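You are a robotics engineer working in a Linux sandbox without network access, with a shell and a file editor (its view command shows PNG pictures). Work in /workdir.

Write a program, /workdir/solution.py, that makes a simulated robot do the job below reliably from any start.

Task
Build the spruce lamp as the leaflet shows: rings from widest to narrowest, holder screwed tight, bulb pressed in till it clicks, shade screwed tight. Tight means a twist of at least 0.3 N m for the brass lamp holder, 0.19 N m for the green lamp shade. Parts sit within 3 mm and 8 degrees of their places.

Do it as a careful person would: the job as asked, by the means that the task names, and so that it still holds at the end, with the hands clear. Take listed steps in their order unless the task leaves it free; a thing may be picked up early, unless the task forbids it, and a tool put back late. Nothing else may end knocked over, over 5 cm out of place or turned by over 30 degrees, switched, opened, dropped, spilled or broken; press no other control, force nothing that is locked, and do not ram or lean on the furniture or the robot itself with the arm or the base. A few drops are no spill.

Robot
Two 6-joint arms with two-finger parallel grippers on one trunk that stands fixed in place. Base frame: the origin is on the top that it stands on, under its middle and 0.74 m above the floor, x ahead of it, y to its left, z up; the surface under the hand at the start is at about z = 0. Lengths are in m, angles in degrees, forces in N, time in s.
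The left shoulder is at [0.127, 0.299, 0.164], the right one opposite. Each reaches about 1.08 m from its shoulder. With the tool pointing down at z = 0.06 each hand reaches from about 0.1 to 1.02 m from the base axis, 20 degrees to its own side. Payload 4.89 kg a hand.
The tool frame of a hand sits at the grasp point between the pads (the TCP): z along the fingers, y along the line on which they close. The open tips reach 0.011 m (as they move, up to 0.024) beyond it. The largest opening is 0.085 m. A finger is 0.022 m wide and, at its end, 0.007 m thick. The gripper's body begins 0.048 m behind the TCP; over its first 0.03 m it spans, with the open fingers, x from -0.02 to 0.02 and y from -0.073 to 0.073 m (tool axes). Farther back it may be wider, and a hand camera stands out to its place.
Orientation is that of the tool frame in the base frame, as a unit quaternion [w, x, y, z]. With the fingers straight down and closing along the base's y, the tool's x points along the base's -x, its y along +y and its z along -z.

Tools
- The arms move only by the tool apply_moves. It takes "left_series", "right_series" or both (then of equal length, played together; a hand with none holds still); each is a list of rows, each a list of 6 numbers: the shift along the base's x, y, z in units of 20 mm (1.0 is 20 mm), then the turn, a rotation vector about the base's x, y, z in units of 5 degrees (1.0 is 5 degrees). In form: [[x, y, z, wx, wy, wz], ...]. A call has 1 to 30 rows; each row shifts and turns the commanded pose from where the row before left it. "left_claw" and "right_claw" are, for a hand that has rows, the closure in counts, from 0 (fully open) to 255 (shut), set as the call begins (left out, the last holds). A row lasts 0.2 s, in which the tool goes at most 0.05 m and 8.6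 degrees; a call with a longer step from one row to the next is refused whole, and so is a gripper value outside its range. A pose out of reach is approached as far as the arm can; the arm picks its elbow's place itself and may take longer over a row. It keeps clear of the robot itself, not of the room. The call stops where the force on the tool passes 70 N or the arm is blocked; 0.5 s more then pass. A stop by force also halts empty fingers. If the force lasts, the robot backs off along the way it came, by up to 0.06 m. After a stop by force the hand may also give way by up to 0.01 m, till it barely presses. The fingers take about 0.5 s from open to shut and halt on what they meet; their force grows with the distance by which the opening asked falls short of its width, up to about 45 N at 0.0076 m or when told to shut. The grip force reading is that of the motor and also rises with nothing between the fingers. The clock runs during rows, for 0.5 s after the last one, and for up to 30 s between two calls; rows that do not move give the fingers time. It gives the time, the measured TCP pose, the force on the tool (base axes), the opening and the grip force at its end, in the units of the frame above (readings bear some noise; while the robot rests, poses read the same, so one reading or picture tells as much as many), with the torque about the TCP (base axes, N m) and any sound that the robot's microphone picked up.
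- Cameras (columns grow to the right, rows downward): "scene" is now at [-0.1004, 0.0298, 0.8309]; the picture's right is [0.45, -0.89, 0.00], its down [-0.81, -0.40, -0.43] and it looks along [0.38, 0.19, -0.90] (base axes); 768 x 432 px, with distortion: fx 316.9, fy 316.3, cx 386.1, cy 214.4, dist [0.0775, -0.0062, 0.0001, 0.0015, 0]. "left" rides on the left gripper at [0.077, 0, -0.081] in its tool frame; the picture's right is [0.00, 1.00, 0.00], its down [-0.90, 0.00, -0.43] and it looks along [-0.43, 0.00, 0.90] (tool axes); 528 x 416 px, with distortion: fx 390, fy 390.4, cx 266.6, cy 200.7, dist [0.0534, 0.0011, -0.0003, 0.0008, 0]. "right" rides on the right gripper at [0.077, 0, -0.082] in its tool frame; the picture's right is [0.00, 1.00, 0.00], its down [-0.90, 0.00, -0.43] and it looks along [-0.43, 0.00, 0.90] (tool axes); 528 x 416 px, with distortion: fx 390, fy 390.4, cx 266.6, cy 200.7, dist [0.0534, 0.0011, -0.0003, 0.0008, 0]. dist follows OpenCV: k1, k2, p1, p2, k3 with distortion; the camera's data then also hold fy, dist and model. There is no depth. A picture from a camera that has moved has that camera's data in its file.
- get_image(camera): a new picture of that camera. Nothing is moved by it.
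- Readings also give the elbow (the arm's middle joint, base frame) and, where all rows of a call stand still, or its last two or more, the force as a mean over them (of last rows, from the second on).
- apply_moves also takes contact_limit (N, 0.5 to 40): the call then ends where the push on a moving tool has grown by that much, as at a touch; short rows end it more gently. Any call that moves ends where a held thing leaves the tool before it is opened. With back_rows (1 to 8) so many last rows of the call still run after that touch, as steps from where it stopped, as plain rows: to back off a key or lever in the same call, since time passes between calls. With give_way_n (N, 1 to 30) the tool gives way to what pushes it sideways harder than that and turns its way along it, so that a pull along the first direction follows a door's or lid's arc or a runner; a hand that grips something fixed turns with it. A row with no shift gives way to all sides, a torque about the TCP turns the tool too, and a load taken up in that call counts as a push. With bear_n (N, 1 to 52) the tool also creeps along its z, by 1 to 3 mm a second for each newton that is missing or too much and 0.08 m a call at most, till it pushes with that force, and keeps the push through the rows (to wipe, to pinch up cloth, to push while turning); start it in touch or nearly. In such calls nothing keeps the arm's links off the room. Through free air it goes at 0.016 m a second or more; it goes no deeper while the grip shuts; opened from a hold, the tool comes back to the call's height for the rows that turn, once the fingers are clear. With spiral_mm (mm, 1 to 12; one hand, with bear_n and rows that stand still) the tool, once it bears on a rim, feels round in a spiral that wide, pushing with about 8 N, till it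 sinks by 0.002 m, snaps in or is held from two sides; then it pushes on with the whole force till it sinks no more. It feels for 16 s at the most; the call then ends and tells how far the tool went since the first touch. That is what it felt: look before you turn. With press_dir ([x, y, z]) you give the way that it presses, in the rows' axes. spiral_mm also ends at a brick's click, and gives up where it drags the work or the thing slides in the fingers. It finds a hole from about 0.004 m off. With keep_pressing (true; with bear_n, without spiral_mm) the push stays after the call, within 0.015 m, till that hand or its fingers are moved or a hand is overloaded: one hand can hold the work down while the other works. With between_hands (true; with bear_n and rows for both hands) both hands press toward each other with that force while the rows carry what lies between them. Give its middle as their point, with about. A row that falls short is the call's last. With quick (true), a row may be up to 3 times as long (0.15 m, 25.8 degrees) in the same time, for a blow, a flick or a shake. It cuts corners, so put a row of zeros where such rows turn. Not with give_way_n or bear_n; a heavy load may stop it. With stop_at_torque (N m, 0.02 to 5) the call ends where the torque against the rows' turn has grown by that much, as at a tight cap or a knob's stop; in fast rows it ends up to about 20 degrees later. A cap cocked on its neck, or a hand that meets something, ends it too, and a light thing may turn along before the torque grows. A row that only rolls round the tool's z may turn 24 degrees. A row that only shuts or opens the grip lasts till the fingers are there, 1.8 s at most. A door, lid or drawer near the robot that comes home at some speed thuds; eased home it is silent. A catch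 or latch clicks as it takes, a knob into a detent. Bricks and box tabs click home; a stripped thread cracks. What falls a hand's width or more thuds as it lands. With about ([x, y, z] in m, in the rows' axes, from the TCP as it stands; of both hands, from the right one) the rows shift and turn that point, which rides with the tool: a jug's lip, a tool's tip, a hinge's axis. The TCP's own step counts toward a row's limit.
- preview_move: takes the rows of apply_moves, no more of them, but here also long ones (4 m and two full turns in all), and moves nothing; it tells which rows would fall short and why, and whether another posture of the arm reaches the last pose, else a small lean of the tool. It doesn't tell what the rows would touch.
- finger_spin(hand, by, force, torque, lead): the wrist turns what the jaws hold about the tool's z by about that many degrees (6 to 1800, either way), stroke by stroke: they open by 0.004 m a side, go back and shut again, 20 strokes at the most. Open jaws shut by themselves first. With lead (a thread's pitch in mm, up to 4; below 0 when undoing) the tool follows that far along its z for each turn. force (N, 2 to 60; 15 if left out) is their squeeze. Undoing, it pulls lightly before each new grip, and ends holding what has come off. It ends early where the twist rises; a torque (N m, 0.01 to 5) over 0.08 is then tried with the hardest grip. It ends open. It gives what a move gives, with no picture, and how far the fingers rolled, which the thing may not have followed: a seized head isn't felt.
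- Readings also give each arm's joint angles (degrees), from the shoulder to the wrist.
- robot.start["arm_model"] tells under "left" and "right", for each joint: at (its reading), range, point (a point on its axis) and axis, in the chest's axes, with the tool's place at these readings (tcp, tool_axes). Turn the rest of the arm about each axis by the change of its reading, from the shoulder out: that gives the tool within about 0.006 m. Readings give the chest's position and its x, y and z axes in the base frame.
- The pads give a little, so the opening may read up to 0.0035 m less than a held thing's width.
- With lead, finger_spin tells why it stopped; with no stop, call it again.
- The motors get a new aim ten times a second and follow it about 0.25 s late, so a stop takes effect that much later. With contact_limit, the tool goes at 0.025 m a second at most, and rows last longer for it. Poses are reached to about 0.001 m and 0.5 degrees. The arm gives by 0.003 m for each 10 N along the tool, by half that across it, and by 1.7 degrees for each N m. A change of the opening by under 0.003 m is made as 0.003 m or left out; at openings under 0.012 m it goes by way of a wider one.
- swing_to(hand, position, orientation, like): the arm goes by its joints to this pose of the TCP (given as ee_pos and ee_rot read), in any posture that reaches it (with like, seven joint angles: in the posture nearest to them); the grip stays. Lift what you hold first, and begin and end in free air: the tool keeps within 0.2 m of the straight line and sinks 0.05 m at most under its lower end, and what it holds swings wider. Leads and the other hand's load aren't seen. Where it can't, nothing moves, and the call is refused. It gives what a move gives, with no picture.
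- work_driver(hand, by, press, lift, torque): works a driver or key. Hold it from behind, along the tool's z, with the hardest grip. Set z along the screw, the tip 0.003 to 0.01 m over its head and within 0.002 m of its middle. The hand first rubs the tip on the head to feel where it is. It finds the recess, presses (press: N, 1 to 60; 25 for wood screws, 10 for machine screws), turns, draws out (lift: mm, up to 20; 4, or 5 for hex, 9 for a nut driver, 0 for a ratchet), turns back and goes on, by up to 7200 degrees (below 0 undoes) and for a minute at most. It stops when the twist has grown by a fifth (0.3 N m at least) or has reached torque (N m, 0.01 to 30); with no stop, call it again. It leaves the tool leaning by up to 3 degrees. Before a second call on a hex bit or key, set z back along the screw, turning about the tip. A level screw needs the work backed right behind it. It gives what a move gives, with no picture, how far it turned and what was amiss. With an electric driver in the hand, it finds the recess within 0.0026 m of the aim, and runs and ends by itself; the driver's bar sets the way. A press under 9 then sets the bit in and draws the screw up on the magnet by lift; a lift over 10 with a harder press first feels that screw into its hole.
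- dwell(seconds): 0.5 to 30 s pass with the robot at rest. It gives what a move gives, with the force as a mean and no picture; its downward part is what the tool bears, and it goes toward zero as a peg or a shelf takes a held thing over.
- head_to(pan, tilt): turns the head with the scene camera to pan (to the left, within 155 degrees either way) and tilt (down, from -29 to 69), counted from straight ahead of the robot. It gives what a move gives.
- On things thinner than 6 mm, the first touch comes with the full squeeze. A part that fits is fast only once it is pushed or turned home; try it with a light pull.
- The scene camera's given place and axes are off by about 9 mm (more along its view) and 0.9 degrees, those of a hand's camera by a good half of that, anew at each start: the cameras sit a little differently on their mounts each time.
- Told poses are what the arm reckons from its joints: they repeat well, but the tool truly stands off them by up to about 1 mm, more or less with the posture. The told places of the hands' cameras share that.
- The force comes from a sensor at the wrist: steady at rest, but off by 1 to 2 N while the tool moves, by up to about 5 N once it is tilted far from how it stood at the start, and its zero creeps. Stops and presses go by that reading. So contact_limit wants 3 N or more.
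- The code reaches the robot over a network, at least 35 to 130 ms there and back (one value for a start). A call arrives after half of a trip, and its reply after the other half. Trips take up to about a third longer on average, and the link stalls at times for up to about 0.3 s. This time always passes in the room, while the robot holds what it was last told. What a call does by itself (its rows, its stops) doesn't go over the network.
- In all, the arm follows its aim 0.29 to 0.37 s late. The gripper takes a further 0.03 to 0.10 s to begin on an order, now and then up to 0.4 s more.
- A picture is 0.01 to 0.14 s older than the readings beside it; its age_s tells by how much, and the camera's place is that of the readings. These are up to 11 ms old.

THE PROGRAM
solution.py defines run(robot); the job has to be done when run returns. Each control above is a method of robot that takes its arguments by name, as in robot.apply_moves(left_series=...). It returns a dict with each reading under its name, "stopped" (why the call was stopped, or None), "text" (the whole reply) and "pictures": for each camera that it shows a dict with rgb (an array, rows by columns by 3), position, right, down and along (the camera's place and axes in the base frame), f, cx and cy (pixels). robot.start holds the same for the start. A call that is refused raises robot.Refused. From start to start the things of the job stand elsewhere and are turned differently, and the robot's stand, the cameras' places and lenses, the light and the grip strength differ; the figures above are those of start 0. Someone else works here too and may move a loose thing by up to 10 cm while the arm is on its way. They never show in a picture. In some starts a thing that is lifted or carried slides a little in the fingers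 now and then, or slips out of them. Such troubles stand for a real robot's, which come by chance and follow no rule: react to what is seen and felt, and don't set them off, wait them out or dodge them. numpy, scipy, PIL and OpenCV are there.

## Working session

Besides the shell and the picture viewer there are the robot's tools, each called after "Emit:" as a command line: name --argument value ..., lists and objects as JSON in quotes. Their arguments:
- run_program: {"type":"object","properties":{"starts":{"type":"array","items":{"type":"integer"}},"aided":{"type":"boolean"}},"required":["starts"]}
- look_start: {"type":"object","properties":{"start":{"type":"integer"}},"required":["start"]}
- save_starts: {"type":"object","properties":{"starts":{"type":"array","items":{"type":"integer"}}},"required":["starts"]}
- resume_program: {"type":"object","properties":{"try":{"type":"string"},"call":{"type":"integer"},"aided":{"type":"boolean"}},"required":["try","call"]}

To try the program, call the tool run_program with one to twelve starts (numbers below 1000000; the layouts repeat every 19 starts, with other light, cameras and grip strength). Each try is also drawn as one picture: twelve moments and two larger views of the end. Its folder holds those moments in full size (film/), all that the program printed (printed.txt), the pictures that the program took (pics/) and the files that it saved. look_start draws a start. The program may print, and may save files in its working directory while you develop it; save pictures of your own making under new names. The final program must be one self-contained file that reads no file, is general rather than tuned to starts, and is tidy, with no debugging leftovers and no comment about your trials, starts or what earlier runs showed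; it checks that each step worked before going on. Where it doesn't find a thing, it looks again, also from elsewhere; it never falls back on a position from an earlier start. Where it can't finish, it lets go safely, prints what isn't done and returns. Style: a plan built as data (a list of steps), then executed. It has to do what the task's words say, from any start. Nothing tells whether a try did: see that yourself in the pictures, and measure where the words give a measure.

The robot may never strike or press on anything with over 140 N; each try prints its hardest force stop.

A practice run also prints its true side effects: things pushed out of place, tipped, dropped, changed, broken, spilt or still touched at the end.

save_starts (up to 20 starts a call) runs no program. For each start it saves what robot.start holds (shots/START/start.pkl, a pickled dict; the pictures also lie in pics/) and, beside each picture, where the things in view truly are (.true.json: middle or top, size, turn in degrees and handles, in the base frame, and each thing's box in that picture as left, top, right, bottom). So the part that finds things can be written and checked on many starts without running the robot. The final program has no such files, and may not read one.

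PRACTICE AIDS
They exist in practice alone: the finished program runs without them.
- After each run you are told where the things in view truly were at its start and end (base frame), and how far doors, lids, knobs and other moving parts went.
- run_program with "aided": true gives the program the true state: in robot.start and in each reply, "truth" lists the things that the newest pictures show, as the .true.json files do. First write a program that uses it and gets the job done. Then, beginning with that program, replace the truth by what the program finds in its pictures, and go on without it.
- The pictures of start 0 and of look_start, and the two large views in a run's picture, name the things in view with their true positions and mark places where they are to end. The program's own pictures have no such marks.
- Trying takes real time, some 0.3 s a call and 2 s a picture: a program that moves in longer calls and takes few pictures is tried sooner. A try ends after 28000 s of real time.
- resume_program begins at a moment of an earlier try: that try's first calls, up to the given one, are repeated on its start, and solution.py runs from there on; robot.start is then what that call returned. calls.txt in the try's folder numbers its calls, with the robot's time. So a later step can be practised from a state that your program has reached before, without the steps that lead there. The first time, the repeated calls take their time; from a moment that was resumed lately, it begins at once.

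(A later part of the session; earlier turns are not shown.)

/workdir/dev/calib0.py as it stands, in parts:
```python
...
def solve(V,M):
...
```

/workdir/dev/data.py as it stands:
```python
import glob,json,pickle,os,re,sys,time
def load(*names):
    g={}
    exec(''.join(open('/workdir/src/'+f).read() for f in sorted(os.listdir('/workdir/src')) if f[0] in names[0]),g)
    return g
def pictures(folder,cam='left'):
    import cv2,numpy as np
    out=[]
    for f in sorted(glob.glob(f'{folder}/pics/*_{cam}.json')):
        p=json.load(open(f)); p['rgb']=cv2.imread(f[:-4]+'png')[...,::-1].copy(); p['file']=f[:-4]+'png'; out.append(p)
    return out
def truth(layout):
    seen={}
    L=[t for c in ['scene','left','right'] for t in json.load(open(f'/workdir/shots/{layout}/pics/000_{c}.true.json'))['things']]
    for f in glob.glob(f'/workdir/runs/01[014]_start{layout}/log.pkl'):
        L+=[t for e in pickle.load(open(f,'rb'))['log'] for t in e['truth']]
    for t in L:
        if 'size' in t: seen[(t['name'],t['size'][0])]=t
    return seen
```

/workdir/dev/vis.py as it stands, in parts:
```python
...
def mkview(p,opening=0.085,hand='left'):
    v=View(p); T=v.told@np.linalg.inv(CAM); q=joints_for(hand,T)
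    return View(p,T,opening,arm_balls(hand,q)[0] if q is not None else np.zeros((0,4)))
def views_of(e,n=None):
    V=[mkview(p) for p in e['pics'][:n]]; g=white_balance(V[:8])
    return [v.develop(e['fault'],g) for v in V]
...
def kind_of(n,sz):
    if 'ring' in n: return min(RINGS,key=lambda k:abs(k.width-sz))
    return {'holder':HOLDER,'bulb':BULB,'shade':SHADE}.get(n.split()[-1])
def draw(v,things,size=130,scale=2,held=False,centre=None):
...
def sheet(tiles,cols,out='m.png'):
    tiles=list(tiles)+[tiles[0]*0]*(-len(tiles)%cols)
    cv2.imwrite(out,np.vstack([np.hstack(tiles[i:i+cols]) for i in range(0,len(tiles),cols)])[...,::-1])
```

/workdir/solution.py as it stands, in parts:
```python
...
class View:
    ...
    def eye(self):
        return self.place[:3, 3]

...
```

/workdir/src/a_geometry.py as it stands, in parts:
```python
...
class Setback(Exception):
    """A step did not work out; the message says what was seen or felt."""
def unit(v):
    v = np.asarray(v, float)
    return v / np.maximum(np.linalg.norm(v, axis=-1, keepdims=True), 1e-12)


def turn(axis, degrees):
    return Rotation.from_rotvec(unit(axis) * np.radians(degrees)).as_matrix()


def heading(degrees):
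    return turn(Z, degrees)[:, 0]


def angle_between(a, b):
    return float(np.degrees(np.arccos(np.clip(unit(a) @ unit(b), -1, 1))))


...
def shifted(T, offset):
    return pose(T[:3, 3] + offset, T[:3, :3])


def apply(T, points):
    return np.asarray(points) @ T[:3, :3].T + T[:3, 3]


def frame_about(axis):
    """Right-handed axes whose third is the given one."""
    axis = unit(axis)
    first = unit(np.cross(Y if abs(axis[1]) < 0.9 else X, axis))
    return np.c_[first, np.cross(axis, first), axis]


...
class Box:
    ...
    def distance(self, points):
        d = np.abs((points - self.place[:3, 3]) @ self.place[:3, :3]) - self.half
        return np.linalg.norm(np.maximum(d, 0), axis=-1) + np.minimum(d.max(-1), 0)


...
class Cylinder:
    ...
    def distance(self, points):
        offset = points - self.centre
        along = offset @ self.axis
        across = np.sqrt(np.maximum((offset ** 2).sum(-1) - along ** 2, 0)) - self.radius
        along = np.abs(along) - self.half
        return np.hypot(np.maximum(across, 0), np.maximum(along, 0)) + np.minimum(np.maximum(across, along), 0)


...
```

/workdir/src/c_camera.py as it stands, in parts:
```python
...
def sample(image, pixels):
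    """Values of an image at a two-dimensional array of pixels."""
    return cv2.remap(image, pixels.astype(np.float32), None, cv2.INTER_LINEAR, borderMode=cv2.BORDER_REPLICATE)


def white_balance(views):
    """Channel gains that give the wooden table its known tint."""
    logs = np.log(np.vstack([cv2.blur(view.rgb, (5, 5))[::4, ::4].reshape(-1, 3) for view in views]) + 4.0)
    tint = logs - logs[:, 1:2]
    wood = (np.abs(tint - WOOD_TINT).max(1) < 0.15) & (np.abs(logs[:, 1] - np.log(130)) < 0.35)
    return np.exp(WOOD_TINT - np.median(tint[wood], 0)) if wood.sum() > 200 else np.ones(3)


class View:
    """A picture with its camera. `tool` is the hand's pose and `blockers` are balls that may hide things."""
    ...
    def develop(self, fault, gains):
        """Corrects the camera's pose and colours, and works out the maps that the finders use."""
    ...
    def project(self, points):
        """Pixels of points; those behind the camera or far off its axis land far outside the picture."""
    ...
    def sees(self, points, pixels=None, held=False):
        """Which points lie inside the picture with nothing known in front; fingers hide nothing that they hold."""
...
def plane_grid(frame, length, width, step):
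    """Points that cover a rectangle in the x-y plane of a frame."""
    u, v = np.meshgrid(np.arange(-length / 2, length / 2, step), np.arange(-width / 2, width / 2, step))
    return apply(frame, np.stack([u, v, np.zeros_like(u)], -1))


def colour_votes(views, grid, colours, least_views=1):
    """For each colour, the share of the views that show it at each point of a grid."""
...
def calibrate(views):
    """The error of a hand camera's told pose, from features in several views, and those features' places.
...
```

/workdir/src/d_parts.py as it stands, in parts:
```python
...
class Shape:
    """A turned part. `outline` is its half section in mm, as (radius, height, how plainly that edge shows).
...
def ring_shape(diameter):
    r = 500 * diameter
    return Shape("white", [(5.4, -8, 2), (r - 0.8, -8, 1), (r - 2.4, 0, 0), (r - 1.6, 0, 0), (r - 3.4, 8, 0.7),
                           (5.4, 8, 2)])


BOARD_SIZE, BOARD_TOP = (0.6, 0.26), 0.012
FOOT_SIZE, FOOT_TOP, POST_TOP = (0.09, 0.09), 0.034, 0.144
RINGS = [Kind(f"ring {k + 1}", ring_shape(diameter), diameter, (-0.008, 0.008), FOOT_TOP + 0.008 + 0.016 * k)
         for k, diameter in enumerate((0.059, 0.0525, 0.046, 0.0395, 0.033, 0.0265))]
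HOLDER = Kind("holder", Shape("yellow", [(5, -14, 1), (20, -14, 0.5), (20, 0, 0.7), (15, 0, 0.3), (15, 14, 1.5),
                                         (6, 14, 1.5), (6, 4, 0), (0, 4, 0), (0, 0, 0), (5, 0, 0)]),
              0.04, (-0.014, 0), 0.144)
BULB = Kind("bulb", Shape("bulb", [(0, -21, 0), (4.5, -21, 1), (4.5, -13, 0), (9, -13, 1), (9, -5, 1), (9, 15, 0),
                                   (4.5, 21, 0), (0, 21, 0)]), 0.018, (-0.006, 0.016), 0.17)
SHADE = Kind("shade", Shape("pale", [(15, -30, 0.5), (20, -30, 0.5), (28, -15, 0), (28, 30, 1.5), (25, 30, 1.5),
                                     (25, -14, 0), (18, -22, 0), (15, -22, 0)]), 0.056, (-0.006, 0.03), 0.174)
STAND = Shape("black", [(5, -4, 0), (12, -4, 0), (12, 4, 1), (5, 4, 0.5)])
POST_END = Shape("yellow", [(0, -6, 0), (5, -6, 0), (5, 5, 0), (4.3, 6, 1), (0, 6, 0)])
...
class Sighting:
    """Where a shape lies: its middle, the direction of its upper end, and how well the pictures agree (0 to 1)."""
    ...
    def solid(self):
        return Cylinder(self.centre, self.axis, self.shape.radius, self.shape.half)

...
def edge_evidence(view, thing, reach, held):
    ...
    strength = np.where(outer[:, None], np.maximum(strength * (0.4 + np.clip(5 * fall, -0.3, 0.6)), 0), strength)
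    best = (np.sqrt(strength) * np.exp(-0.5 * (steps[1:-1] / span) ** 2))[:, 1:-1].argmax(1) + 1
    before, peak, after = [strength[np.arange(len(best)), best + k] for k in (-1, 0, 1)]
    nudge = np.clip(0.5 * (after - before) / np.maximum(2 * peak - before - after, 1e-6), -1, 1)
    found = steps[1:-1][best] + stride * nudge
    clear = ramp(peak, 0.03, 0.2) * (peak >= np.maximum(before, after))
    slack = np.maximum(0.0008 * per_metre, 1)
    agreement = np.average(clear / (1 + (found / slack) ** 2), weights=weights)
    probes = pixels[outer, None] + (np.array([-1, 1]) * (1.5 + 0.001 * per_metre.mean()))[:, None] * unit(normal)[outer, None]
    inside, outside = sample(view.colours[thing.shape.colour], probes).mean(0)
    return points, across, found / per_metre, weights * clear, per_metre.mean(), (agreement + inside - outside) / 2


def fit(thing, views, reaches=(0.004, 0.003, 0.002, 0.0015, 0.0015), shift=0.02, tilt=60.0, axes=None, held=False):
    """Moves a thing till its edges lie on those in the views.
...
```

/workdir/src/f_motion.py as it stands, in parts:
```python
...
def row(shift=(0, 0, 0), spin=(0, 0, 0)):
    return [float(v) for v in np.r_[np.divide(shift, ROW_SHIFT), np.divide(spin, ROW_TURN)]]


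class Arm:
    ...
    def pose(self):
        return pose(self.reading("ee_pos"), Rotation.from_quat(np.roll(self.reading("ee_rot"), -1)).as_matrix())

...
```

```bash
cd /workdir; python - <<'E'
p='src/d_parts.py'; s=open(p).read()
s=s.replace('''    return Shape("white", [(5.4, -8, 2), (r - 0.8, -8, 1), (r - 2.4, 0, 0), (r - 1.6, 0, 0), (r - 3.4, 8, 0.7),
                           (5.4, 8, 2)])''','''    return Shape("white", [(5.2, -8, 2), (r, -8, 1), (r - 2.4, 0, 0), (r, 0, 0), (r - 2.4, 8, 0.7), (5.2, 8, 2)])''')
s=s.replace('''[(5, -14, 1), (20, -14, 0.5), (20, 0, 0.7), (15, 0, 0.3), (15, 14, 1.5),
                                         (6, 14, 1.5), (6, 4, 0), (0, 4, 0), (0, 0, 0), (5, 0, 0)]''','''[(5, -14, 1), (20, -14, 0.5), (20, -0.5, 0.7), (14.2, -0.5, 0.3),
                                         (14.2, 14, 1.5), (5.9, 14, 1.5), (5.9, 4, 0), (0, 4, 0), (0, 0, 0), (5, 0, 0)]''')
s=s.replace('''[(0, -21, 0), (4.5, -21, 1), (4.5, -13, 0), (9, -13, 1), (9, -5, 1), (9, 15, 0),
                                   (4.5, 21, 0), (0, 21, 0)]''','''[(0, -21, 0), (4, -21, 1), (4, -13, 0), (9, -13, 1), (9, -4.5, 1), (9, 15.5, 0),
                                   (3.5, 20.5, 0), (0, 21, 0)]''')
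s=s.replace('''[(15, -30, 0.5), (20, -30, 0.5), (28, -15, 0), (28, 30, 1.5), (25, 30, 1.5),
                                     (25, -14, 0)''','''[(15, -30, 0.5), (20.3, -30, 0.5), (28, -15.5, 0), (28, 30, 1.5), (25.2, 30, 1.5),
                                     (25.2, -14, 0)''')
s=s.replace('''    probes = pixels[outer, None] + (np.array([-1, 1]) * (1.5 + 0.001 * per_metre.mean()))[:, None] * unit(normal)[outer, None]
''','''    aside = np.array([[-1], [1]]) * (1.5 + 0.001 * per_metre.mean())
    probes = pixels[outer, None] + aside * unit(normal)[outer, None]
''')
open(p,'w').write(s)
E
cat > src/e_finders.py <<'E'
# ----------------------------------------------------------------------------- finding things

KIT = [*RINGS, HOLDER, BULB, SHADE]
LEAFLET_WIDTH, LEAFLET_LENGTH, LEAFLET_LEAN = 0.42, 0.33, 36
GOOD_SCORE = 0.42
DIRECTIONS = [turn(Z, 360 * k / count) @ turn(Y, tilt) @ Z
              for tilt, count in ((0, 1), (30, 6), (60, 9), (90, 12), (130, 6), (180, 1)) for k in range(count)]


def find_rectangle(views, around, span, size, colour, step):
    """Pose of a level rectangle of known size and colour, looked for in the x-y plane of a frame."""
    grid = plane_grid(around, *span, step)
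    mask = ndimage.binary_opening(colour_votes(views, grid, [colour])[0] > 0.5, iterations=2)
    if mask.sum() * step ** 2 < 0.3 * np.prod(size):
        raise Setback(f"no {colour} patch of {size[0]} by {size[1]} m is in view")
    labels = ndimage.label(mask)[0]
    blob = ndimage.binary_fill_holes(labels == np.bincount(labels[mask]).argmax())
    rim = grid[blob & ~ndimage.binary_erosion(blob)]
    (x, y), (length, width), yaw = cv2.minAreaRect(rim[:, :2].astype(np.float32))

    def place(guess):
        return pose([guess[0], guess[1], around[2, 3]], turn(Z, guess[2]))

    guess = [x, y, (yaw + 90 * (length < width) + 45) % 180 - 45]
    for scale in (4 * step, step / 2):
        guess = least_squares(lambda g: Box(place(g), (size[0] / 2, size[1] / 2, 1)).distance(rim) + step / 2,
                              guess, loss="cauchy", f_scale=scale, x_scale=[1, 1, 200]).x
    return place(guess)


def find_leaflet(views, features, board):
    """The leaflet as a solid: its face is the plane, leaning away from the board, on which most features lie."""
    features = features[features[:, 2] > 0.01]
    bins = np.arange(-1, 1, 0.002)
    faces = []
    for yaw in np.arange(0, 360, 0.5):
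        axes = turn(Z, yaw) @ turn(X, 90 - LEAFLET_LEAN)
        counts = np.convolve(np.histogram((features - board[:3, 3]) @ axes[:, 2], bins)[0], [1, 2, 1], "same")
        faces.append((counts.max(), yaw, bins[counts.argmax()] + 0.001))
    count, yaw, offset = max(faces)
    if count < 20:
        raise Setback("the leaflet is not in view")
    axes = turn(Z, yaw) @ turn(X, 90 - LEAFLET_LEAN)
    foot = board[:3, 3] + offset * axes[:, 2]
    foot -= axes[:, 1] * foot[2] / axes[2, 1]
    strip = plane_grid(pose(foot + 0.04 * axes[:, 1], axes), 1.4, 0.07, 0.004)
    paper, wood = colour_votes(views, strip, ["white", "wood"]).mean(1)
    middle = strip[0, np.convolve(paper - wood, np.ones(int(LEAFLET_WIDTH / 0.004)), "same").argmax()]
    middle = foot + axes @ [(middle - foot) @ axes[:, 0], LEAFLET_LENGTH / 2, -0.1]
    return Box(pose(middle, axes), (LEAFLET_WIDTH / 2 + 0.004, LEAFLET_LENGTH / 2 + 0.004, 0.1))


def views_of_point(views, point, count=5):
    return sorted([view for view in views if view.sees(point)], key=lambda v: np.linalg.norm(v.eye - point))[:count]


def identify(seed, shapes, views):
    """The shape and pose that best explain what the views show at a point."""
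    def best(trials, reaches, count):
        return sorted([fit(trial, views, reaches) for trial in trials], key=lambda t: -t.score)[:count]

    fine = (0.003, 0.002, 0.0015, 0.0015)
    rough = best([Sighting(shape, seed, Z) for shape in shapes], (0.012, 0.008, 0.005, 0.003), 3)
    if rough[0].score < 0.5 or rough[0].axis[2] < 0.97:
        trials = [Sighting(t.shape, seed, axis) for t in rough for axis in DIRECTIONS]
        rough += best(best(trials, (0.01, 0.006), 10), (0.006, 0.004, 0.003), 3)
    rough += [Sighting(t.shape, t.centre, -t.axis) for t in rough]
    return best(rough, fine, 1)[0]


def find_parts(views, board, fixtures, kinds):
    """Sightings of the loose parts on and around the board, and of the small stand, by their shapes."""
    heights = (0.009, 0.02, 0.032, 0.045)
    grid = np.array([plane_grid(shifted(board, (z - BOARD_TOP) * Z), 0.9, 0.56, 0.003) for z in heights])
    open_space = np.min([solid.distance(grid) for solid in fixtures], axis=0) > 0.004
    shapes = [kind.shape for kind in kinds] + [STAND]
    families = {"pale": [SHADE.shape], "yellow": [HOLDER.shape, BULB.shape], "black": [STAND],
                "white": [ring.shape for ring in RINGS]}
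    votes = np.array([colour_votes(views, level, list(families), 2) for level in grid]).swapaxes(0, 1) * open_space
    votes[2] *= Box(board, (0.29, 0.12, 0.01)).distance(grid) < 0
    found = {}
    for family, share in zip(families.values(), votes):
        family = [shape for shape in family if shape in shapes]
        for thing in found.values():
            share[thing.solid.distance(grid) < 0.005] = 0
        for _ in range(len(family) + 4 if family else 0):
            width = min(shape.radius for shape in family if shape not in found) / 0.003
            blurred = ndimage.gaussian_filter(share ** 2, (0, 0.5 * width, 0.5 * width))
            if blurred.max() < 0.25:
                break
            peak = grid.reshape(-1, 3)[blurred.argmax()]
            for _ in range(5):
                near = np.linalg.norm(grid - peak, axis=-1) < 1.2 * max(shape.radius for shape in family)
                peak = np.average(grid[near], 0, share[near] ** 4 + 1e-9)
            thing = identify(peak, family, views_of_point(views, peak))
            share[np.linalg.norm(grid - grid.reshape(-1, 3)[blurred.argmax()], axis=-1) < 0.015] = 0
            if thing.score > GOOD_SCORE:
                share[thing.solid.distance(grid) < 0.008] = 0
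                if thing.shape not in found or thing.score > found[thing.shape].score:
                    found[thing.shape] = thing
            if all(shape in found for shape in family):
                break
    return found
E
cat > dev/t.py <<'E'
from vis import *
D=pickle.load(open('dev/set1.pkl','rb'))
for lay in [int(a) for a in sys.argv[1:]] or D:
    e=D[lay]; t0=time.time(); T={n:t for (n,s),t in e['truth'].items()}
    S=View(pickle.load(open(f'shots/{lay}/start.pkl','rb'))['pictures']['scene']); S.develop(np.eye(4),white_balance([S]))
    B0=find_rectangle([S],pose([0.35,0,BOARD_TOP]),(1.1,1.6),BOARD_SIZE,'green',0.004)
    V=[mkview(p) for p in e['pics'][:8]]; g=white_balance(V); [v.develop(np.eye(4),g) for v in V]
    fault,feat=calibrate(V); [v.develop(fault,g) for v in V]; t1=time.time()
    B=find_rectangle(V,B0,(0.8,0.46),BOARD_SIZE,'green',0.002)
    F=find_rectangle(V,shifted(B,(FOOT_TOP-BOARD_TOP)*Z),(0.56,0.22),FOOT_SIZE,'wood',0.001)
    p=F[:3,3]*[1,1,0]+0.138*Z; P=fit(Sighting(POST_END,p,Z),views_of_point(V,p),shift=(0.003,0.003,0.001),tilt=0.01,axes=np.eye(3))
    L=find_leaflet(V,feat,B); lc=L.place[:3,3]+0.1*L.place[:3,2]
    yaw=lambda M:np.degrees(np.arctan2(M[1,0],M[0,0]))
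    er=lambda M,n:np.r_[(M[:2,3]-T[n]['centre'][:2])*1000,(yaw(M)-T[n]['yaw']+45)%90-45].round(1)
    print(lay,'df',((fault-e['fault'])[:3,3]*1000).round(1),'rough',er(B0,'lamp work board'),'board',er(B,'lamp work board'),'foot',er(F,'lamp foot'),'post',((P.centre-T['lamp foot']['centre']-0.06*Z)*1000).round(1),round(P.score,2),'leaf',er(pose(lc,L.place[:3,:3]),'lamp leaflet'),round(t1-t0,1),round(time.time()-t1,1))
E
python dev/t.py
```

```text
1 df [ 0.4  0.4 -0.2] rough [ -4.  133.4  26.1] board [ 6.3  0.1 -0.5] foot [ 1.1 -0.4 -0.7] post [ 0.6 -0.1 -0.6] 0.7 leaf [-4.3  6.6  2. ] 2.1 0.4
0 df [0.  0.1 0.4] rough [12.3  9.7  1.6] board [-3.  -3.4  1. ] foot [ 0.2 -0.9 -0.9] post [-0.2 -0.4 -1.2] 0.77 leaf [-16.8  12.7  -0. ] 1.9 0.3
14 df [ 0.4  0.5 -0.1] rough [-1.1 18.5  2.3] board [0.3 6.2 0. ] foot [ 0.  -0.8  0. ] post [-0.1 -0.6 -0.8] 0.7 leaf [-7.7  5.4  0. ] 2.4 0.4
15 df [-0.3  0.2 -0.1] rough [-11.6  13.5   0.4] board [0.5 6.5 0.3] foot [-0.1 -0.2 -0.7] post [-0.4 -0.3 -1.8] 0.73 leaf [111.5 -64.   33.5] 1.2 0.4
16 df [ 0.3  0.3 -0.3] rough [ 13.2 -19.9  -0.2] board [ 6.9 -1.1 -0.5] foot [ 1.5 -1.  -0.5] post [ 0.4  0.1 -0.9] 0.7 leaf [-5.8 11.8 -2.5] 2.1 0.4Traceback (most recent call last):
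  File "/workdir/dev/t.py", line 15, in <module>
    print(lay,'df',((fault-e['fault'])[:3,3]*1000).round(1),'rough',er(B0,'lamp work board'),'board',er(B,'lamp work board'),'foot',er(F,'lamp foot'),'post',((P.centre-T['lamp foot']['centre']-0.06*Z)*1000).round(1),round(P.score,2),'leaf',er(pose(lc,L.place[:3,:3]),'lamp leaflet'),round(t1-t0,1),round(time.time()-t1,1))
                                                                    ~~^^^^^^^^^^^^^^^^^^^^^^
  File "/workdir/dev/t.py", line 14, in <lambda>
    er=lambda M,n:np.r_[(M[:2,3]-T[n]['centre'][:2])*1000,(yaw(M)-T[n]['yaw']+45)%90-45].round(1)
                                 ~^^^
KeyError: 'lamp work board'
```

```bash
cd /workdir; cat > dev/t.py <<'E'
from vis import *
D=pickle.load(open('dev/set1.pkl','rb'))
tiles=[]
for lay in [int(a) for a in sys.argv[1:]] or D:
    e=D[lay]; T={n:t for (n,s),t in {**truth(lay),**e['truth']}.items()}
    V=[mkview(p) for p in e['pics'][:8]]; g=white_balance(V); [v.develop(np.eye(4),g) for v in V]
    fault,feat=calibrate(V); [v.develop(fault,g) for v in V]
    t=T['lamp leaflet']; F=pose(t['centre'],turn(Z,t['yaw']+180)); q=apply(np.linalg.inv(F),feat); q[:,2]+=t['centre'][2]
    q=q[(abs(q[:,0])<0.22)&(abs(q[:,1])<0.11)&(q[:,2]>0.005)]
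    r=least_squares(lambda x:q[:,1]-x[0]-x[1]*q[:,2]-x[2]*q[:,0],[-0.1,0.7,0],loss='cauchy',f_scale=0.001); inl=abs(r.fun)<0.002
    s=f"{lay} n {inl.sum()}/{len(q)} foot {r.x[0]*1000:.0f} lean {np.degrees(np.arctan(r.x[1])):.1f} yaw {np.degrees(r.x[2]):.1f} x {q[inl,0].min():.2f} {q[inl,0].max():.2f} z {q[inl,2].max():.2f} size {t['size']}"
    if 'lamp work board' in T:
        t=T['lamp work board']; B=pose([*t['centre'][:2],0.012],turn(Z,t['yaw'])); G=plane_grid(B,0.7,0.36,0.001); m=colour_votes(V,G,['green'])[0]>0.5
        s+=f" green {np.percentile(m.sum(1)[80:280],75)} {np.percentile(m.sum(0)[80:600],75)}"
    print(s)
for lay in range(19):
    S=View(pickle.load(open(f'shots/{lay}/start.pkl','rb'))['pictures']['scene']); S.develop(np.eye(4),white_balance([S]))
    G=plane_grid(pose([0.35,0.2,BOARD_TOP]),0.9,1.0,0.004); im=sample(S.rgb,S.project(G)).copy(); m=colour_votes([S],G,['green'])[0]>0.5; im[m,2]=255; tiles.append(im)
sheet(tiles,7)
E
python dev/t.py
```

```text
1 n 143/235 foot 100 lean -29.8 yaw -0.4 x -0.19 0.21 z 0.14 size [0.42, 0.193, 0.265] green 542.25 251.0
0 n 234/335 foot 100 lean -29.9 yaw -0.1 x -0.21 0.21 z 0.13 size [0.42, 0.193, 0.265] green 532.0 250.0
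14 n 181/251 foot 99 lean -29.9 yaw 0.2 x -0.21 0.20 z 0.11 size [0.42, 0.193, 0.265] green 566.0 251.0
15 n 21/31 foot 99 lean -29.2 yaw 0.7 x -0.19 0.14 z 0.08 size [0.42, 0.193, 0.265] green 538.25 251.0
16 n 266/338 foot 98 lean -29.8 yaw 0.3 x -0.21 0.19 z 0.12 size [0.42, 0.193, 0.265] green 575.25 251.0
18 n 149/208 foot 99 lean -30.0 yaw -0.1 x -0.17 0.19 z 0.15 size [0.42, 0.193, 0.265]
2 n 58/81 foot 100 lean -30.7 yaw 0.2 x -0.20 0.13 z 0.12 size [0.42, 0.193, 0.265] green 549.75 251.0
3 n 69/91 foot 100 lean -30.0 yaw -0.4 x -0.21 0.19 z 0.12 size [0.42, 0.193, 0.265] green 534.0 251.0
5 n 253/334 foot 100 lean -30.1 yaw 0.0 x -0.20 0.18 z 0.15 size [0.42, 0.193, 0.265] green 554.25 250.0
6 n 268/398 foot 100 lean -29.9 yaw -0.5 x -0.19 0.19 z 0.16 size [0.42, 0.193, 0.265] green 556.0 251.0
7 n 220/296 foot 100 lean -30.0 yaw -0.1 x -0.21 0.20 z 0.10 size [0.42, 0.193, 0.265] green 560.25 250.0
8 n 130/202 foot 100 lean -30.1 yaw 0.6 x -0.20 0.21 z 0.11 size [0.42, 0.193, 0.265]
9 n 137/236 foot 100 lean -30.3 yaw 0.1 x -0.20 0.15 z 0.13 size [0.42, 0.193, 0.265] green 559.5 250.0
```

View /workdir/m.png

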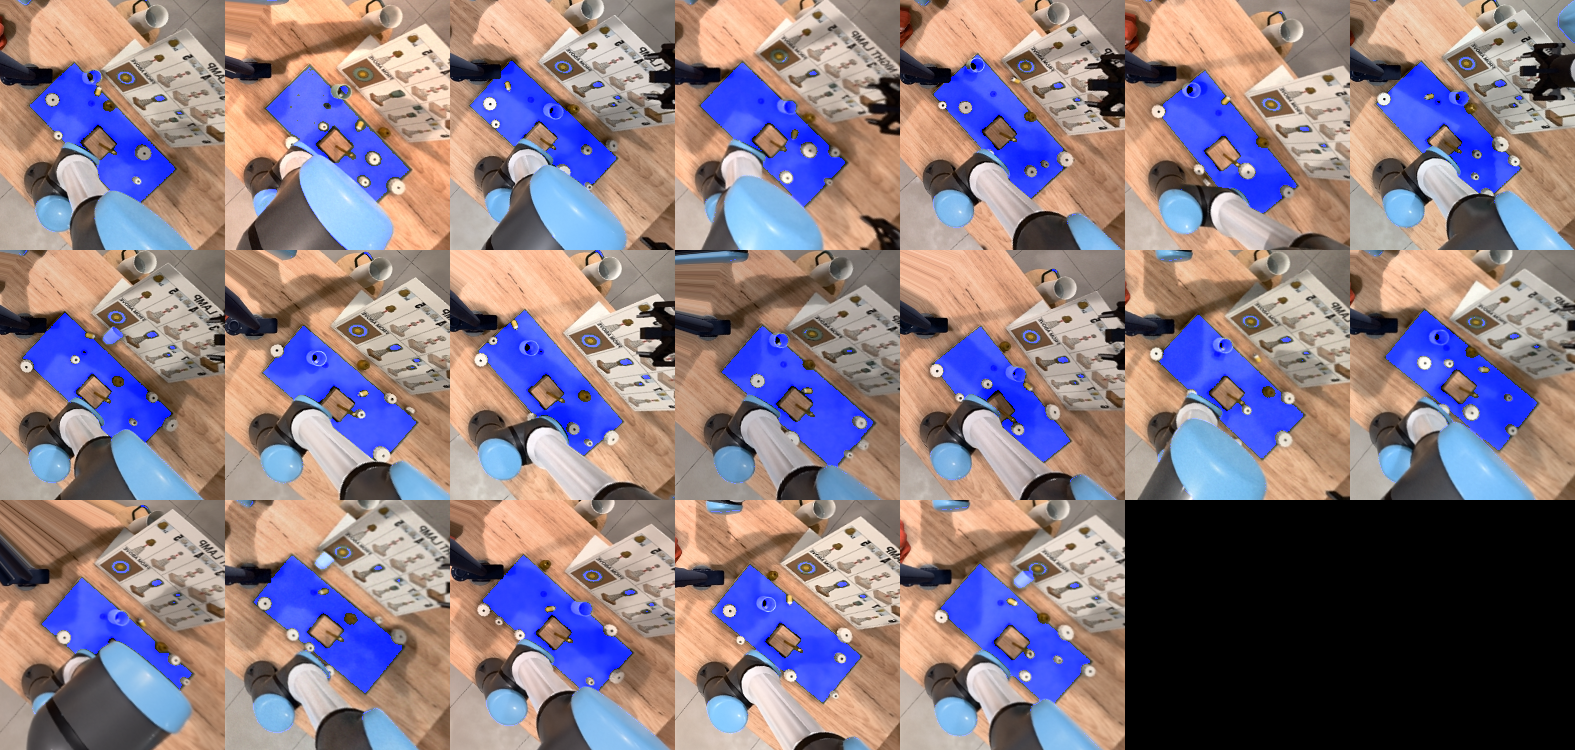

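```bash
cd /workdir; python - <<'E'
p='src/e_finders.py'; s=open(p).read()
a=s.index('def find_rectangle'); b=s.index('def find_leaflet')
s=s[:a]+'''def find_rectangle(views, centre, span, size, colours, step):
    """Pose of a level rectangle of known size that has the first colour and lies amid the second."""
    grid = plane_grid(pose(centre), span, span, step)
    votes = np.subtract(*colour_votes(views, grid, colours)).astype(np.float32)
    window = 2 * (np.array(size) / step / 2).astype(int) + 1

    def best_place(yaw):
        warp = cv2.getRotationMatrix2D((len(votes) / 2, len(votes) / 2), yaw, 1)
        turned = cv2.warpAffine(votes, warp, votes.shape)
        contrast = cv2.blur(turned, window) - 0.5 * cv2.blur(turned, window + 2 * (window.min() // 4))
        _, value, _, cell = cv2.minMaxLoc(contrast)
        return value, yaw, tuple(cv2.invertAffineTransform(warp) @ [*cell, 1])

    yaw = max(map(best_place, np.arange(-45.0, 135, 3)))[1]
    value, yaw, cell = max(map(best_place, yaw + np.arange(-3, 3, 0.2)))
    if value < 0.3:
        raise Setback(f"no {colours[0]} patch of {size[0]} by {size[1]} m is in view")
    return pose(grid[0, 0] + step * np.r_[cell, 0], turn(Z, yaw))


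'''+s[b:]
s=s.replace('0.42, 0.33, 36','0.42, 0.31, 30').replace('KIT = [*RINGS, HOLDER, BULB, SHADE]\n','KIT = [*RINGS, HOLDER, BULB, SHADE]\nMAT_SIZE = (0.592, 0.252)\n')
open(p,'w').write(s)
E
cat > dev/t.py <<'E'
from vis import *
D=pickle.load(open('dev/set1.pkl','rb'))
yaw=lambda M:np.degrees(np.arctan2(M[1,0],M[0,0]))
er=lambda M,n:np.r_[(M[:2,3]-T[n]['centre'][:2])*1000,(yaw(M)-T[n]['yaw']+45)%90-45].round(1) if n in T else None
for lay in range(19):
    T={n:t for (n,s),t in truth(lay).items()}
    S=View(pickle.load(open(f'shots/{lay}/start.pkl','rb'))['pictures']['scene']); S.develop(np.eye(4),white_balance([S]))
    B0=find_rectangle([S],[0.35,0,BOARD_TOP],1.6,MAT_SIZE,('green','wood'),0.004)
    if lay not in D: print(lay,er(B0,'lamp work board')); continue
    e=D[lay]; t0=time.time()
    V=[mkview(p) for p in e['pics'][:8]]; g=white_balance(V); [v.develop(np.eye(4),g) for v in V]
    fault,feat=calibrate(V); [v.develop(fault,g) for v in V]; t1=time.time()
    B=find_rectangle(V,B0[:3,3],0.8,MAT_SIZE,('green','wood'),0.0015)
    F=find_rectangle(V,B[:3,3]+(FOOT_TOP-BOARD_TOP)*Z,0.5,FOOT_SIZE,('wood','green'),0.0015)
    p=F[:3,3]*[1,1,0]+0.138*Z; P=fit(Sighting(POST_END,p,Z),views_of_point(V,p),shift=(0.003,0.003,0.001),tilt=0.01,axes=np.eye(3))
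    L=find_leaflet(V,feat,B); t=T['lamp leaflet']; lf=L.place[:3,3]+0.1*L.place[:3,2]-0.155*L.place[:3,1]
    lf=apply(np.linalg.inv(pose(t['centre'],turn(Z,t['yaw']+180))),lf)
    print(lay,'rough',er(B0,'lamp work board'),'board',er(B,'lamp work board'),'foot',er(F,'lamp foot'),'post',((P.centre-T['lamp foot']['centre']-0.06*Z)*1000).round(1),round(P.score,2),'leaf',(lf[:2]*1000-[0,100]).round(),er(L.place,'lamp leaflet')[2],round(time.time()-t1,1))
    e.update(board=B,foot=F,leaflet=(L.place,L.half),fault=fault,post=P.centre)
pickle.dump(D,open('dev/set1.pkl','wb'))
E
python dev/t.py
```

```text
0 rough [12.   7.   0.4] board [-0.1 -1.2  0. ] foot [-0.2 -0.9  0. ] post [-0.3 -0.4 -1.1] 0.76 leaf [-3.  1.] -0.0 1.2
1 rough [-13.6 -11.5   0.8] board [-0.5 -0.2 -0.4] foot [ 0.6  0.3 -0.4] post [ 0.6 -0.1 -0.5] 0.69 leaf [ 1. -0.] -0.5 1.1
2 rough [  4.8 -23.9  -1. ] board [-0.3  0.1  0.2] foot [1.6 0.3 0.4] post [1.8 0.7 0.3] 0.72 leaf [ 4. -0.] -0.0 0.8
3 rough [-9.3 -2.2 -1. ] board [-1.4 -0.7 -0.4] foot [-0.9  0.1 -0.4] post [-0.9  0.2 -1. ] 0.7 leaf [1. 0.] -0.5 0.9
4 [-4.6  1.3  1.4]
5 rough [ 8.5 -1.7  0. ] board [ 0.3 -0.1  0.2] foot [0.4 0.2 0.4] post [-0.3 -0.2 -1.2] 0.67 leaf [-1. -0.] 0.5 1.1
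6 rough [ 2.3 -8.3 -0.4] board [-0.6 -0.5 -0.2] foot [-0.  -0.5  0. ] post [ 0.1 -0.6 -0.4] 0.67 leaf [ 3. -1.] -0.5 1.3
7 rough [-8.4  3.6  0.2] board [-0.6  0.7  0. ] foot [ 0.3 -1.1  0.2] post [ 0.1 -0.5 -0.9] 0.69 leaf [2. 0.] -0.5 1.1Traceback (most recent call last):
  File "/workdir/dev/t.py", line 18, in <module>
    print(lay,'rough',er(B0,'lamp work board'),'board',er(B,'lamp work board'),'foot',er(F,'lamp foot'),'post',((P.centre-T['lamp foot']['centre']-0.06*Z)*1000).round(1),round(P.score,2),'leaf',(lf[:2]*1000-[0,100]).round(),er(L.place,'lamp leaflet')[2],round(time.time()-t1,1))
                                                                                                                          ~^^^^^^^^^^^^^
KeyError: 'lamp foot'
```

```bash
cd /workdir; sed -i "s/((P.centre-T\['lamp foot'\]\['centre'\]-0.06\*Z)\*1000).round(1)/((P.centre-T.get('lamp foot',{'centre':P.centre})['centre']-0.06*Z)*1000).round(1)/" dev/t.py; python dev/t.py | tail -11
cat > dev/tparts.py <<'E'
from vis import *
D=pickle.load(open('dev/set1.pkl','rb'))
tiles=[]
for lay in [int(a) for a in sys.argv[1:]] or D:
    e=D[lay]; V=views_of(e,8); t0=time.time()
    fx=[Box(*e['leaflet']),Box(e['foot'],(0.054,0.054,0.2))]
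    found=find_parts(V,e['board'],fx,KIT); T={kind_of(*k):t for k,t in {**truth(lay),**e['truth']}.items()}
    s=f'{lay} {time.time()-t0:.0f}s '
    for k in KIT:
        f=found.get(k.shape); t=T.get(k)
        if f is None: s+=f'| {k.name} MISSING '; continue
        tiles.append(draw(views_of_point(V,f.centre)[0],[f],90,1.6))
        s+=f"| {f.score:.2f} "+(f"{np.linalg.norm(f.centre-t['centre'])*1000:.1f} {angle_between(f.axis,Z):.0f}/{t['tilt']} " if t else f'? {angle_between(f.axis,Z):.0f} ')
    f=found.get(STAND); print(s,'stand',f and (apply(np.linalg.inv(e['board']),f.centre).round(3),round(f.score,2)))
sheet(tiles,9)
E
python dev/tparts.py
```

```text
8 rough None board None foot None post [  0.   0. -60.] 0.73 leaf [-0. -0.] 0.5 1.0
9 rough [-9.3 -0.5  0.4] board [ 0.8 -0.5  0.4] foot [-0.  -1.1  0. ] post [-0.  -0.9 -1.4] 0.68 leaf [ 1. -1.] -0.0 1.4
10 [31.7  9.4  0.2]
11 [-6.5  3.3  0.8]
12 [ 2.1  5.  -0.6]
13 [-5.8  7.2  0.6]
14 rough [-0.  10.7 -0.6] board [-1.4 -0.4  0. ] foot [ 0.3 -1.5  0.2] post [-0.2 -0.6 -0.8] 0.7 leaf [0. 0.] 0.0 1.4
15 rough [-12.8   3.1   0.2] board [0.1 0.2 0.2] foot [-0.3 -0.8 -0.4] post [-0.4 -0.3 -1.7] 0.73 leaf [ 1. -1.] 0.0 1.1
16 rough [15.9 -9.6 -0.6] board [ 1.  -0.8 -0.4] foot [0.4 0.  0. ] post [ 0.4  0.1 -0.9] 0.69 leaf [ 2. -2.] 0.0 1.4
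17 None
18 rough None board None foot None post [  0.   0. -60.] 0.73 leaf [-1. -1.] 0.0 1.0
1 16s | 0.78 0.8 1/0 | 0.56 1.3 4/18 | 0.74 1.0 1/0 | 0.80 0.7 2/0 | 0.74 1.0 1/0 | ring 6 MISSING | 0.63 1.3 2/0 | 0.55 6.3 55/90 | 0.68 0.9 0/0  stand (array([-0.13, -0.06,  0.  ]), 0.65)
0 21s | 0.80 1.3 1/0 | 0.82 0.3 1/0 | 0.81 1.3 26/24 | 0.80 0.3 1/0 | 0.79 0.5 1/0 | ring 6 MISSING | 0.65 0.4 1/0 | 0.53 5.7 129/90 | shade MISSING  stand (array([-0.13, -0.06,  0.  ]), 0.74)
14 15s | 0.74 0.6 1/0 | 0.72 1.1 2/0 | 0.72 0.8 2/0 | 0.70 0.9 2/0 | ring 5 MISSING | ring 6 MISSING | 0.61 1.1 2/0 | 0.47 11.7 22/90 | 0.69 0.6 0/0  stand (array([-0.13, -0.06,  0.  ]), 0.67)
15 15s | ring 1 MISSING | 0.70 0.6 1/0 | 0.77 0.5 1/0 | 0.77 0.6 23/22 | 0.78 0.5 2/0 | 0.53 164.0 59/34 | 0.65 0.6 1/0 | 0.52 4.9 87/90 | 0.68 0.9 71/71  stand (array([-0.13, -0.06,  0.  ]), 0.54)
16 17s | 0.53 1.2 7/22 | 0.67 0.2 18/17 | 0.74 1.4 1/0 | 0.75 0.8 2/0 | 0.76 1.2 35/33 | ring 6 MISSING | 0.53 1.2 18/19 | 0.71 0.7 87/90 | 0.74 1.2 0/0  stand (array([-0.13, -0.06,  0.  ]), 0.74)
18 20s | 0.53 0.8 7/19 | 0.73 0.5 26/25 | 0.76 0.5 1/0 | 0.74 0.4 1/0 | ring 5 MISSING | ring 6 MISSING | 0.64 1.0 1/0 | 0.67 2.7 77/90 | 0.61 2.2 52/52  stand (array([-0.13, -0.06,  0.  ]), 0.7)
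2 16s | ring 1 MISSING | 0.70 0.6 1/0 | ring 3 MISSING | ring 4 MISSING | 0.65 0.8 3/0 | 0.44 355.0 70/0 | 0.52 2.2 2/21 | 0.51 13.2 36/90 | 0.61 0.9 0/0  stand None
3 11s | 0.76 0.2 1/0 | 0.48 ? 11 | 0.81 1.3 3/0 | ring 4 MISSING | 0.72 ? 2 | 0.46 356.9 68/0 | 0.54 1.3 4/23 | 0.42 6.8 79/90 | 0.67 0.3 0/0  stand (array([-0.13, -0.06,  0.  ]), 0.7)
5 9s | 0.67 1.9 2/0 | 0.58 0.5 2/0 | 0.62 1.3 1/0 | 0.62 0.8 14/25 | 0.61 0.8 3/0 | ring 6 MISSING | 0.61 0.9 3/0 | 0.45 2.9 63/90 | 0.48 4.4 6/0  stand (array([-0.13, -0.06,  0.  ]), 0.6)
6 12s | 0.71 0.2 1/0 | 0.66 0.4 1/0 | 0.78 0.5 0/0 | 0.72 0.2 0/0 | ring 5 MISSING | ring 6 MISSING | 0.51 4.2 4/37 | 0.61 2.3 68/90 | 0.68 0.4 0/0  stand (array([-0.13, -0.06,  0.01]), 0.63)
7 16s | 0.77 0.7 17/17 | 0.69 1.0 25/24 | 0.73 1.4 34/32 | 0.70 0.3 2/0 | ring 5 MISSING | ring 6 MISSING | 0.67 0.7 1/0 | 0.53 11.7 33/90 | 0.59 1.6 51/50  stand (array([-0.13, -0.06,  0.  ]), 0.7)
8 13s | 0.77 0.7 0/0 | 0.62 1.0 13/21 | 0.57 ? 3 | 0.74 0.9 0/0 | ring 5 MISSING | ring 6 MISSING | 0.59 0.9 2/0 | 0.50 6.0 60/90 | 0.75 1.0 0/0  stand (array([-0.13, -0.06,  0.  ]), 0.65)
9 17s | 0.60 1.3 17/21 | 0.62 0.3 22/21 | 0.70 0.4 0/0 | 0.78 0.8 30/29 | 0.67 1.0 2/0 | ring 6 MISSING | 0.65 0.9 1/0 | 0.59 6.7 66/90 | shade MISSING  stand (array([-0.13, -0.06,  0.  ]), 0.56)
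```

```bash
cd /workdir; cat > dev/t.py <<'E'
from vis import *
D=pickle.load(open('dev/set1.pkl','rb'))
tiles=[]
for lay in [0,9,14,18,5,2]:
    e=D[lay]; V=views_of(e,8)
    fx=[Box(*e['leaflet']),Box(e['foot'],(0.054,0.054,0.2))]
    grid = np.array([plane_grid(shifted(e['board'], (z - BOARD_TOP) * Z), 0.9, 0.56, 0.002) for z in (0.009, 0.02, 0.032, 0.045)])
    op=np.min([s.distance(grid) for s in fx],axis=0)>0.004
    votes = np.array([colour_votes(V, level, ['yellow','pale','white'], 2) for level in grid]).swapaxes(0, 1) * op
    tiles.append(np.uint8(np.moveaxis(votes.max(1)**2,0,-1)*255))
sheet(tiles,3)
E
python dev/t.py
```

```text
(no output)
```

View /workdir/m.png

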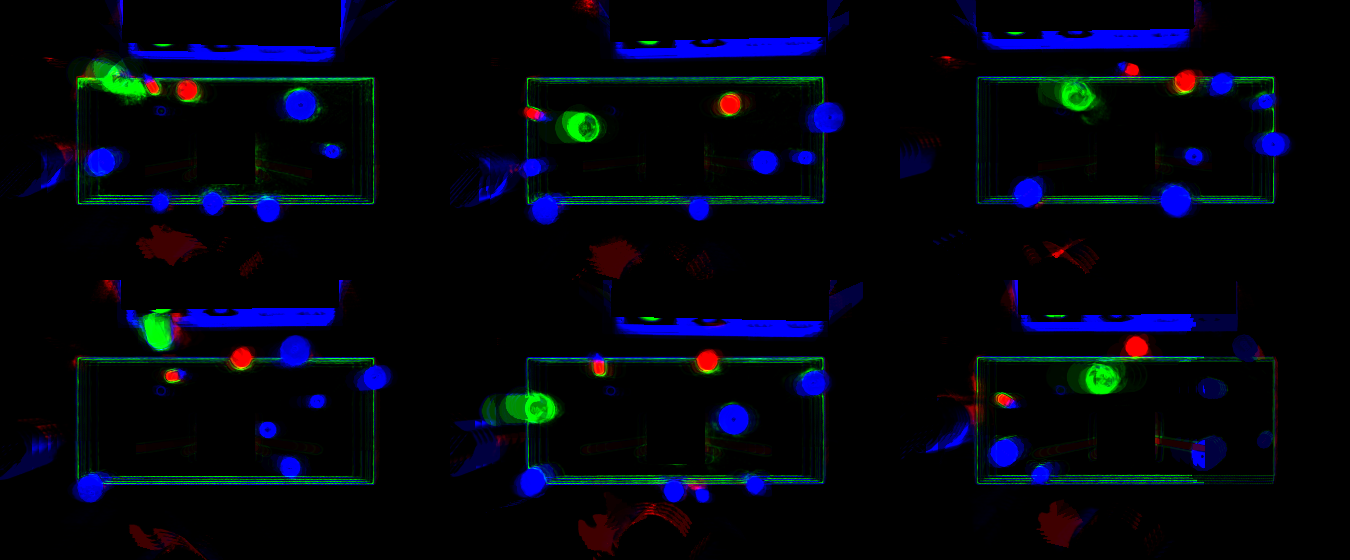

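```bash
cd /workdir; python - <<'E'
p='src/e_finders.py'; s=open(p).read()
a=s.index('DIRECTIONS = '); b=s.index('def find_rectangle')
s=s[:a]+'''DIRECTIONS = np.array([turn(Z, yaw) @ turn(Y, tilt) @ Z for tilt in range(0, 181, 10)
                       for yaw in np.linspace(0, 360, int(36 * np.sin(np.radians(tilt))) + 1, endpoint=False)])


'''+s[b:]
a=s.index('def identify')
s=s[:a]+'''def tangent_planes(views, seed, colour, radius):
    """Planes, as outward normal and offset, that graze the patch of colour which each view shows at a point."""
    planes = []
    for view in views:
        axes = frame_about(seed - view.eye)
        grid = plane_grid(pose(seed, axes), 2 * radius, 2 * radius, 0.0007)
        pixels = view.project(grid)
        seen = view.sees(grid, pixels)
        labels = ndimage.label(ndimage.binary_opening(seen & (sample(view.colours[colour], pixels) > 0.5),
                                                      iterations=2))[0]
        central = labels[(labels > 0) & (np.linalg.norm(grid - seed, axis=-1) < radius / 3)]
        if central.size:
            patch = labels == np.bincount(central).argmax()
            points, whole = grid[patch], ndimage.binary_erosion(seen, iterations=3)[patch]
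            for outward in (axes @ heading(angle) for angle in range(0, 360, 20)):
                k = (points @ outward).argmax()
                ray = unit(points[k] - view.eye)
                normal = unit(outward - ray * (outward @ ray))
                planes += [[*normal, normal @ view.eye]] * int(whole[k])
    return np.array(planes).reshape(-1, 4)


def inscribed(shape, planes, count):
    """The few poses, unlike each other, in which a shape best touches all the planes; with their misfits."""
    normals, along = planes[:, :3], DIRECTIONS @ planes[:, :3].T
    reach = np.max([r * np.sqrt(np.abs(1 - along ** 2)) + h * along for r, h in shape.corners], axis=0)
    wanted, weights = planes[:, 3] - reach, np.ones_like(reach)
    for _ in range(6):
        weighted = normals.T * weights[:, None]
        centres = np.linalg.solve(weighted @ normals + 1e-9 * np.eye(3), weighted @ wanted[..., None])[..., 0]
        weights = 1 / (1 + ((centres @ normals.T - wanted) / 0.0012) ** 2)
    misfit, poses = -np.log(weights).mean(1), []
    for _ in range(count):
        k = misfit.argmin()
        poses.append((misfit[k], Sighting(shape, centres[k], DIRECTIONS[k])))
        misfit[DIRECTIONS @ DIRECTIONS[k] > 0.85] = np.inf
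    return poses


def identify(seed, shapes, views):
    """The shape and pose that best explain what the views show at a point, or None."""
    radius = 1.3 * max(np.hypot(shape.radius, shape.half) for shape in shapes)
    planes = {colour: tangent_planes(views, seed, colour, radius) for colour in {shape.colour for shape in shapes}}
    ranked = sorted([entry for shape in shapes if len(planes[shape.colour]) > 18
                     for entry in inscribed(shape, planes[shape.colour], 4)], key=lambda entry: entry[0])
    trials = [thing for misfit, thing in ranked[:6] if misfit < 2 and np.linalg.norm(thing.centre - seed) < radius]
    trials += [Sighting(thing.shape, thing.centre, Z) for thing in trials[:1]]
    return max([fit(thing, views) for thing in trials], key=lambda thing: thing.score, default=None)


def find_parts(views, board, fixtures, shapes):
    """Sightings of the things with these shapes that lie on and around the board, by shape."""
    found = {}
    for colour, heights, family in (("pale", (0.03, 0.045), [SHADE.shape]), ("black", (0.018,), [STAND]),
                                    ("yellow", (0.01, 0.022), [HOLDER.shape, BULB.shape]),
                                    ("white", (0.01, 0.022), [ring.shape for ring in RINGS])):
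        family = [shape for shape in family if shape in shapes]
        grid = np.array([plane_grid(shifted(board, (z - BOARD_TOP) * Z), 0.9, 0.56, 0.003) for z in heights])
        votes = np.array([colour_votes(views, level, [colour], 2)[0] ** 2 for level in grid])
        votes *= np.min([solid.distance(grid) for solid in fixtures + [t.solid for t in found.values()]], 0) > 0.006
        for _ in range(25):
            missing = [shape.radius for shape in family if shape not in found]
            if not missing:
                break
            blurred = ndimage.gaussian_filter(votes, (0, max(missing) / 0.006, max(missing) / 0.006))
            if blurred.max() < 0.2:
                break
            seed = grid.reshape(-1, 3)[blurred.argmax()]
            votes[np.linalg.norm((grid - seed)[..., :2], axis=-1) < 0.015] = 0
            thing = identify(seed, family, views_of_point(views, seed))
            if thing and thing.score > GOOD_SCORE:
                votes[thing.solid.distance(grid) < 0.008] = 0
                if thing.shape not in found or thing.score > found[thing.shape].score:
                    found[thing.shape] = thing
    return found
'''
open(p,'w').write(s)
E
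sed -i 's/fx,KIT)/fx,[k.shape for k in KIT]+[STAND])/; s/ or D:/ or [l for l in D if l not in (2,3,15)]:/' dev/tparts.py; python dev/tparts.py
```

```text
1 6s | 0.77 0.6 1/0 | 0.78 0.6 19/18 | 0.74 1.0 1/0 | 0.81 0.7 2/0 | 0.74 1.1 1/0 | 0.75 1.8 2/0 | 0.63 1.4 2/0 | 0.79 1.2 88/90 | 0.57 2.4 3/0  stand (array([-0.13, -0.06,  0.  ]), 0.67)
0 5s | 0.81 1.3 0/0 | 0.83 0.3 1/0 | 0.80 1.3 26/24 | 0.82 0.4 2/0 | 0.80 0.5 2/0 | 0.80 0.5 0/0 | 0.66 0.4 2/0 | 0.78 0.5 90/90 | 0.64 0.7 0/0  stand (array([-0.13, -0.06,  0.  ]), 0.73)
14 4s | 0.74 0.6 1/0 | 0.72 1.2 2/0 | 0.72 0.8 2/0 | 0.70 0.9 2/0 | 0.75 0.8 1/0 | 0.72 0.8 1/0 | 0.59 9.3 161/0 | 0.60 1.5 96/90 | 0.70 0.5 0/0  stand (array([-0.13, -0.06,  0.  ]), 0.65)
16 3s | 0.77 1.5 23/22 | 0.68 0.3 17/17 | 0.74 1.3 1/0 | 0.76 0.8 2/0 | 0.77 1.2 34/33 | 0.79 0.6 1/0 | 0.47 3.5 15/19 | 0.76 0.4 90/90 | 0.74 1.2 0/0  stand (array([-0.13, -0.06,  0.  ]), 0.74)
18 3s | 0.76 0.3 20/19 | 0.73 0.5 26/25 | 0.76 0.4 1/0 | 0.75 0.4 1/0 | 0.73 0.6 1/0 | 0.75 0.5 1/0 | 0.61 13.5 163/0 | 0.76 1.4 90/90 | 0.57 2.4 54/52  stand (array([-0.13, -0.06,  0.  ]), 0.7)
5 3s | 0.67 1.8 2/0 | 0.58 0.6 2/0 | 0.65 1.3 5/0 | 0.68 0.3 25/25 | 0.61 0.9 3/0 | 0.58 1.1 85/90 | 0.62 11.5 162/0 | 0.68 1.7 91/90 | 0.56 1.1 1/0  stand (array([-0.13, -0.06,  0.  ]), 0.56)
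6 3s | 0.72 0.2 1/0 | 0.66 0.4 1/0 | 0.78 0.5 0/0 | 0.74 0.2 0/0 | 0.76 0.5 2/0 | 0.75 0.4 3/0 | 0.59 6.6 150/37 | 0.78 1.2 89/90 | 0.71 0.5 0/0  stand (array([-0.13, -0.06,  0.  ]), 0.64)
7 2s | 0.78 0.7 17/17 | 0.66 0.7 25/24 | 0.73 1.3 34/32 | 0.68 0.5 1/0 | 0.75 0.7 2/0 | 0.72 0.8 1/0 | 0.66 1.3 2/0 | 0.77 1.5 89/90 | 0.61 1.3 51/50  stand (array([-0.13, -0.06,  0.  ]), 0.69)
8 3s | 0.78 0.8 1/0 | 0.76 1.2 21/21 | 0.77 ? 19 | 0.74 0.9 0/0 | 0.75 0.9 2/0 | 0.63 2.2 80/90 | 0.55 14.5 154/0 | 0.77 1.2 90/90 | 0.47 6.1 17/0  stand (array([-0.13, -0.06,  0.  ]), 0.65)
9 2s | 0.70 0.7 21/21 | 0.62 0.3 22/21 | 0.71 0.6 1/0 | 0.77 0.8 30/29 | 0.73 1.4 3/0 | 0.71 1.0 1/0 | 0.66 2.6 2/0 | 0.68 2.1 102/90 | 0.72 0.8 0/0  stand (array([-0.13, -0.06,  0.  ]), 0.56)
```

```bash
cd /workdir; cat > dev/t.py <<'E'
from vis import *
D=pickle.load(open('dev/set1.pkl','rb'))
tiles=[]
for lay,k in [(14,HOLDER),(18,HOLDER),(6,HOLDER),(8,HOLDER),(8,SHADE),(1,SHADE),(9,BULB),(14,BULB)]:
    e=D[lay]; V=views_of(e,8); T={kind_of(*k):t for k,t in {**truth(lay),**e['truth']}.items()}
    c=np.array(T[k]['centre']); W=views_of_point(V,c); row=[]
    for v in W:
        n=110 if k is SHADE else 64; l,t=np.round(v.project(c)-n/2).astype(int); M=np.array([[140/n,0,-l*140/n],[0,140/n,-t*140/n]])
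        a=cv2.warpAffine(v.rgb,M,(140,140),flags=cv2.INTER_CUBIC); m=cv2.warpAffine(v.colours[k.shape.colour],M,(140,140))
        row+=[a,np.uint8(np.dstack([m]*3)*255)]
    tiles+=row+[row[0]*0]*(10-len(row))
sheet(tiles,10)
E
python dev/t.py
```

```text
(no output)
```

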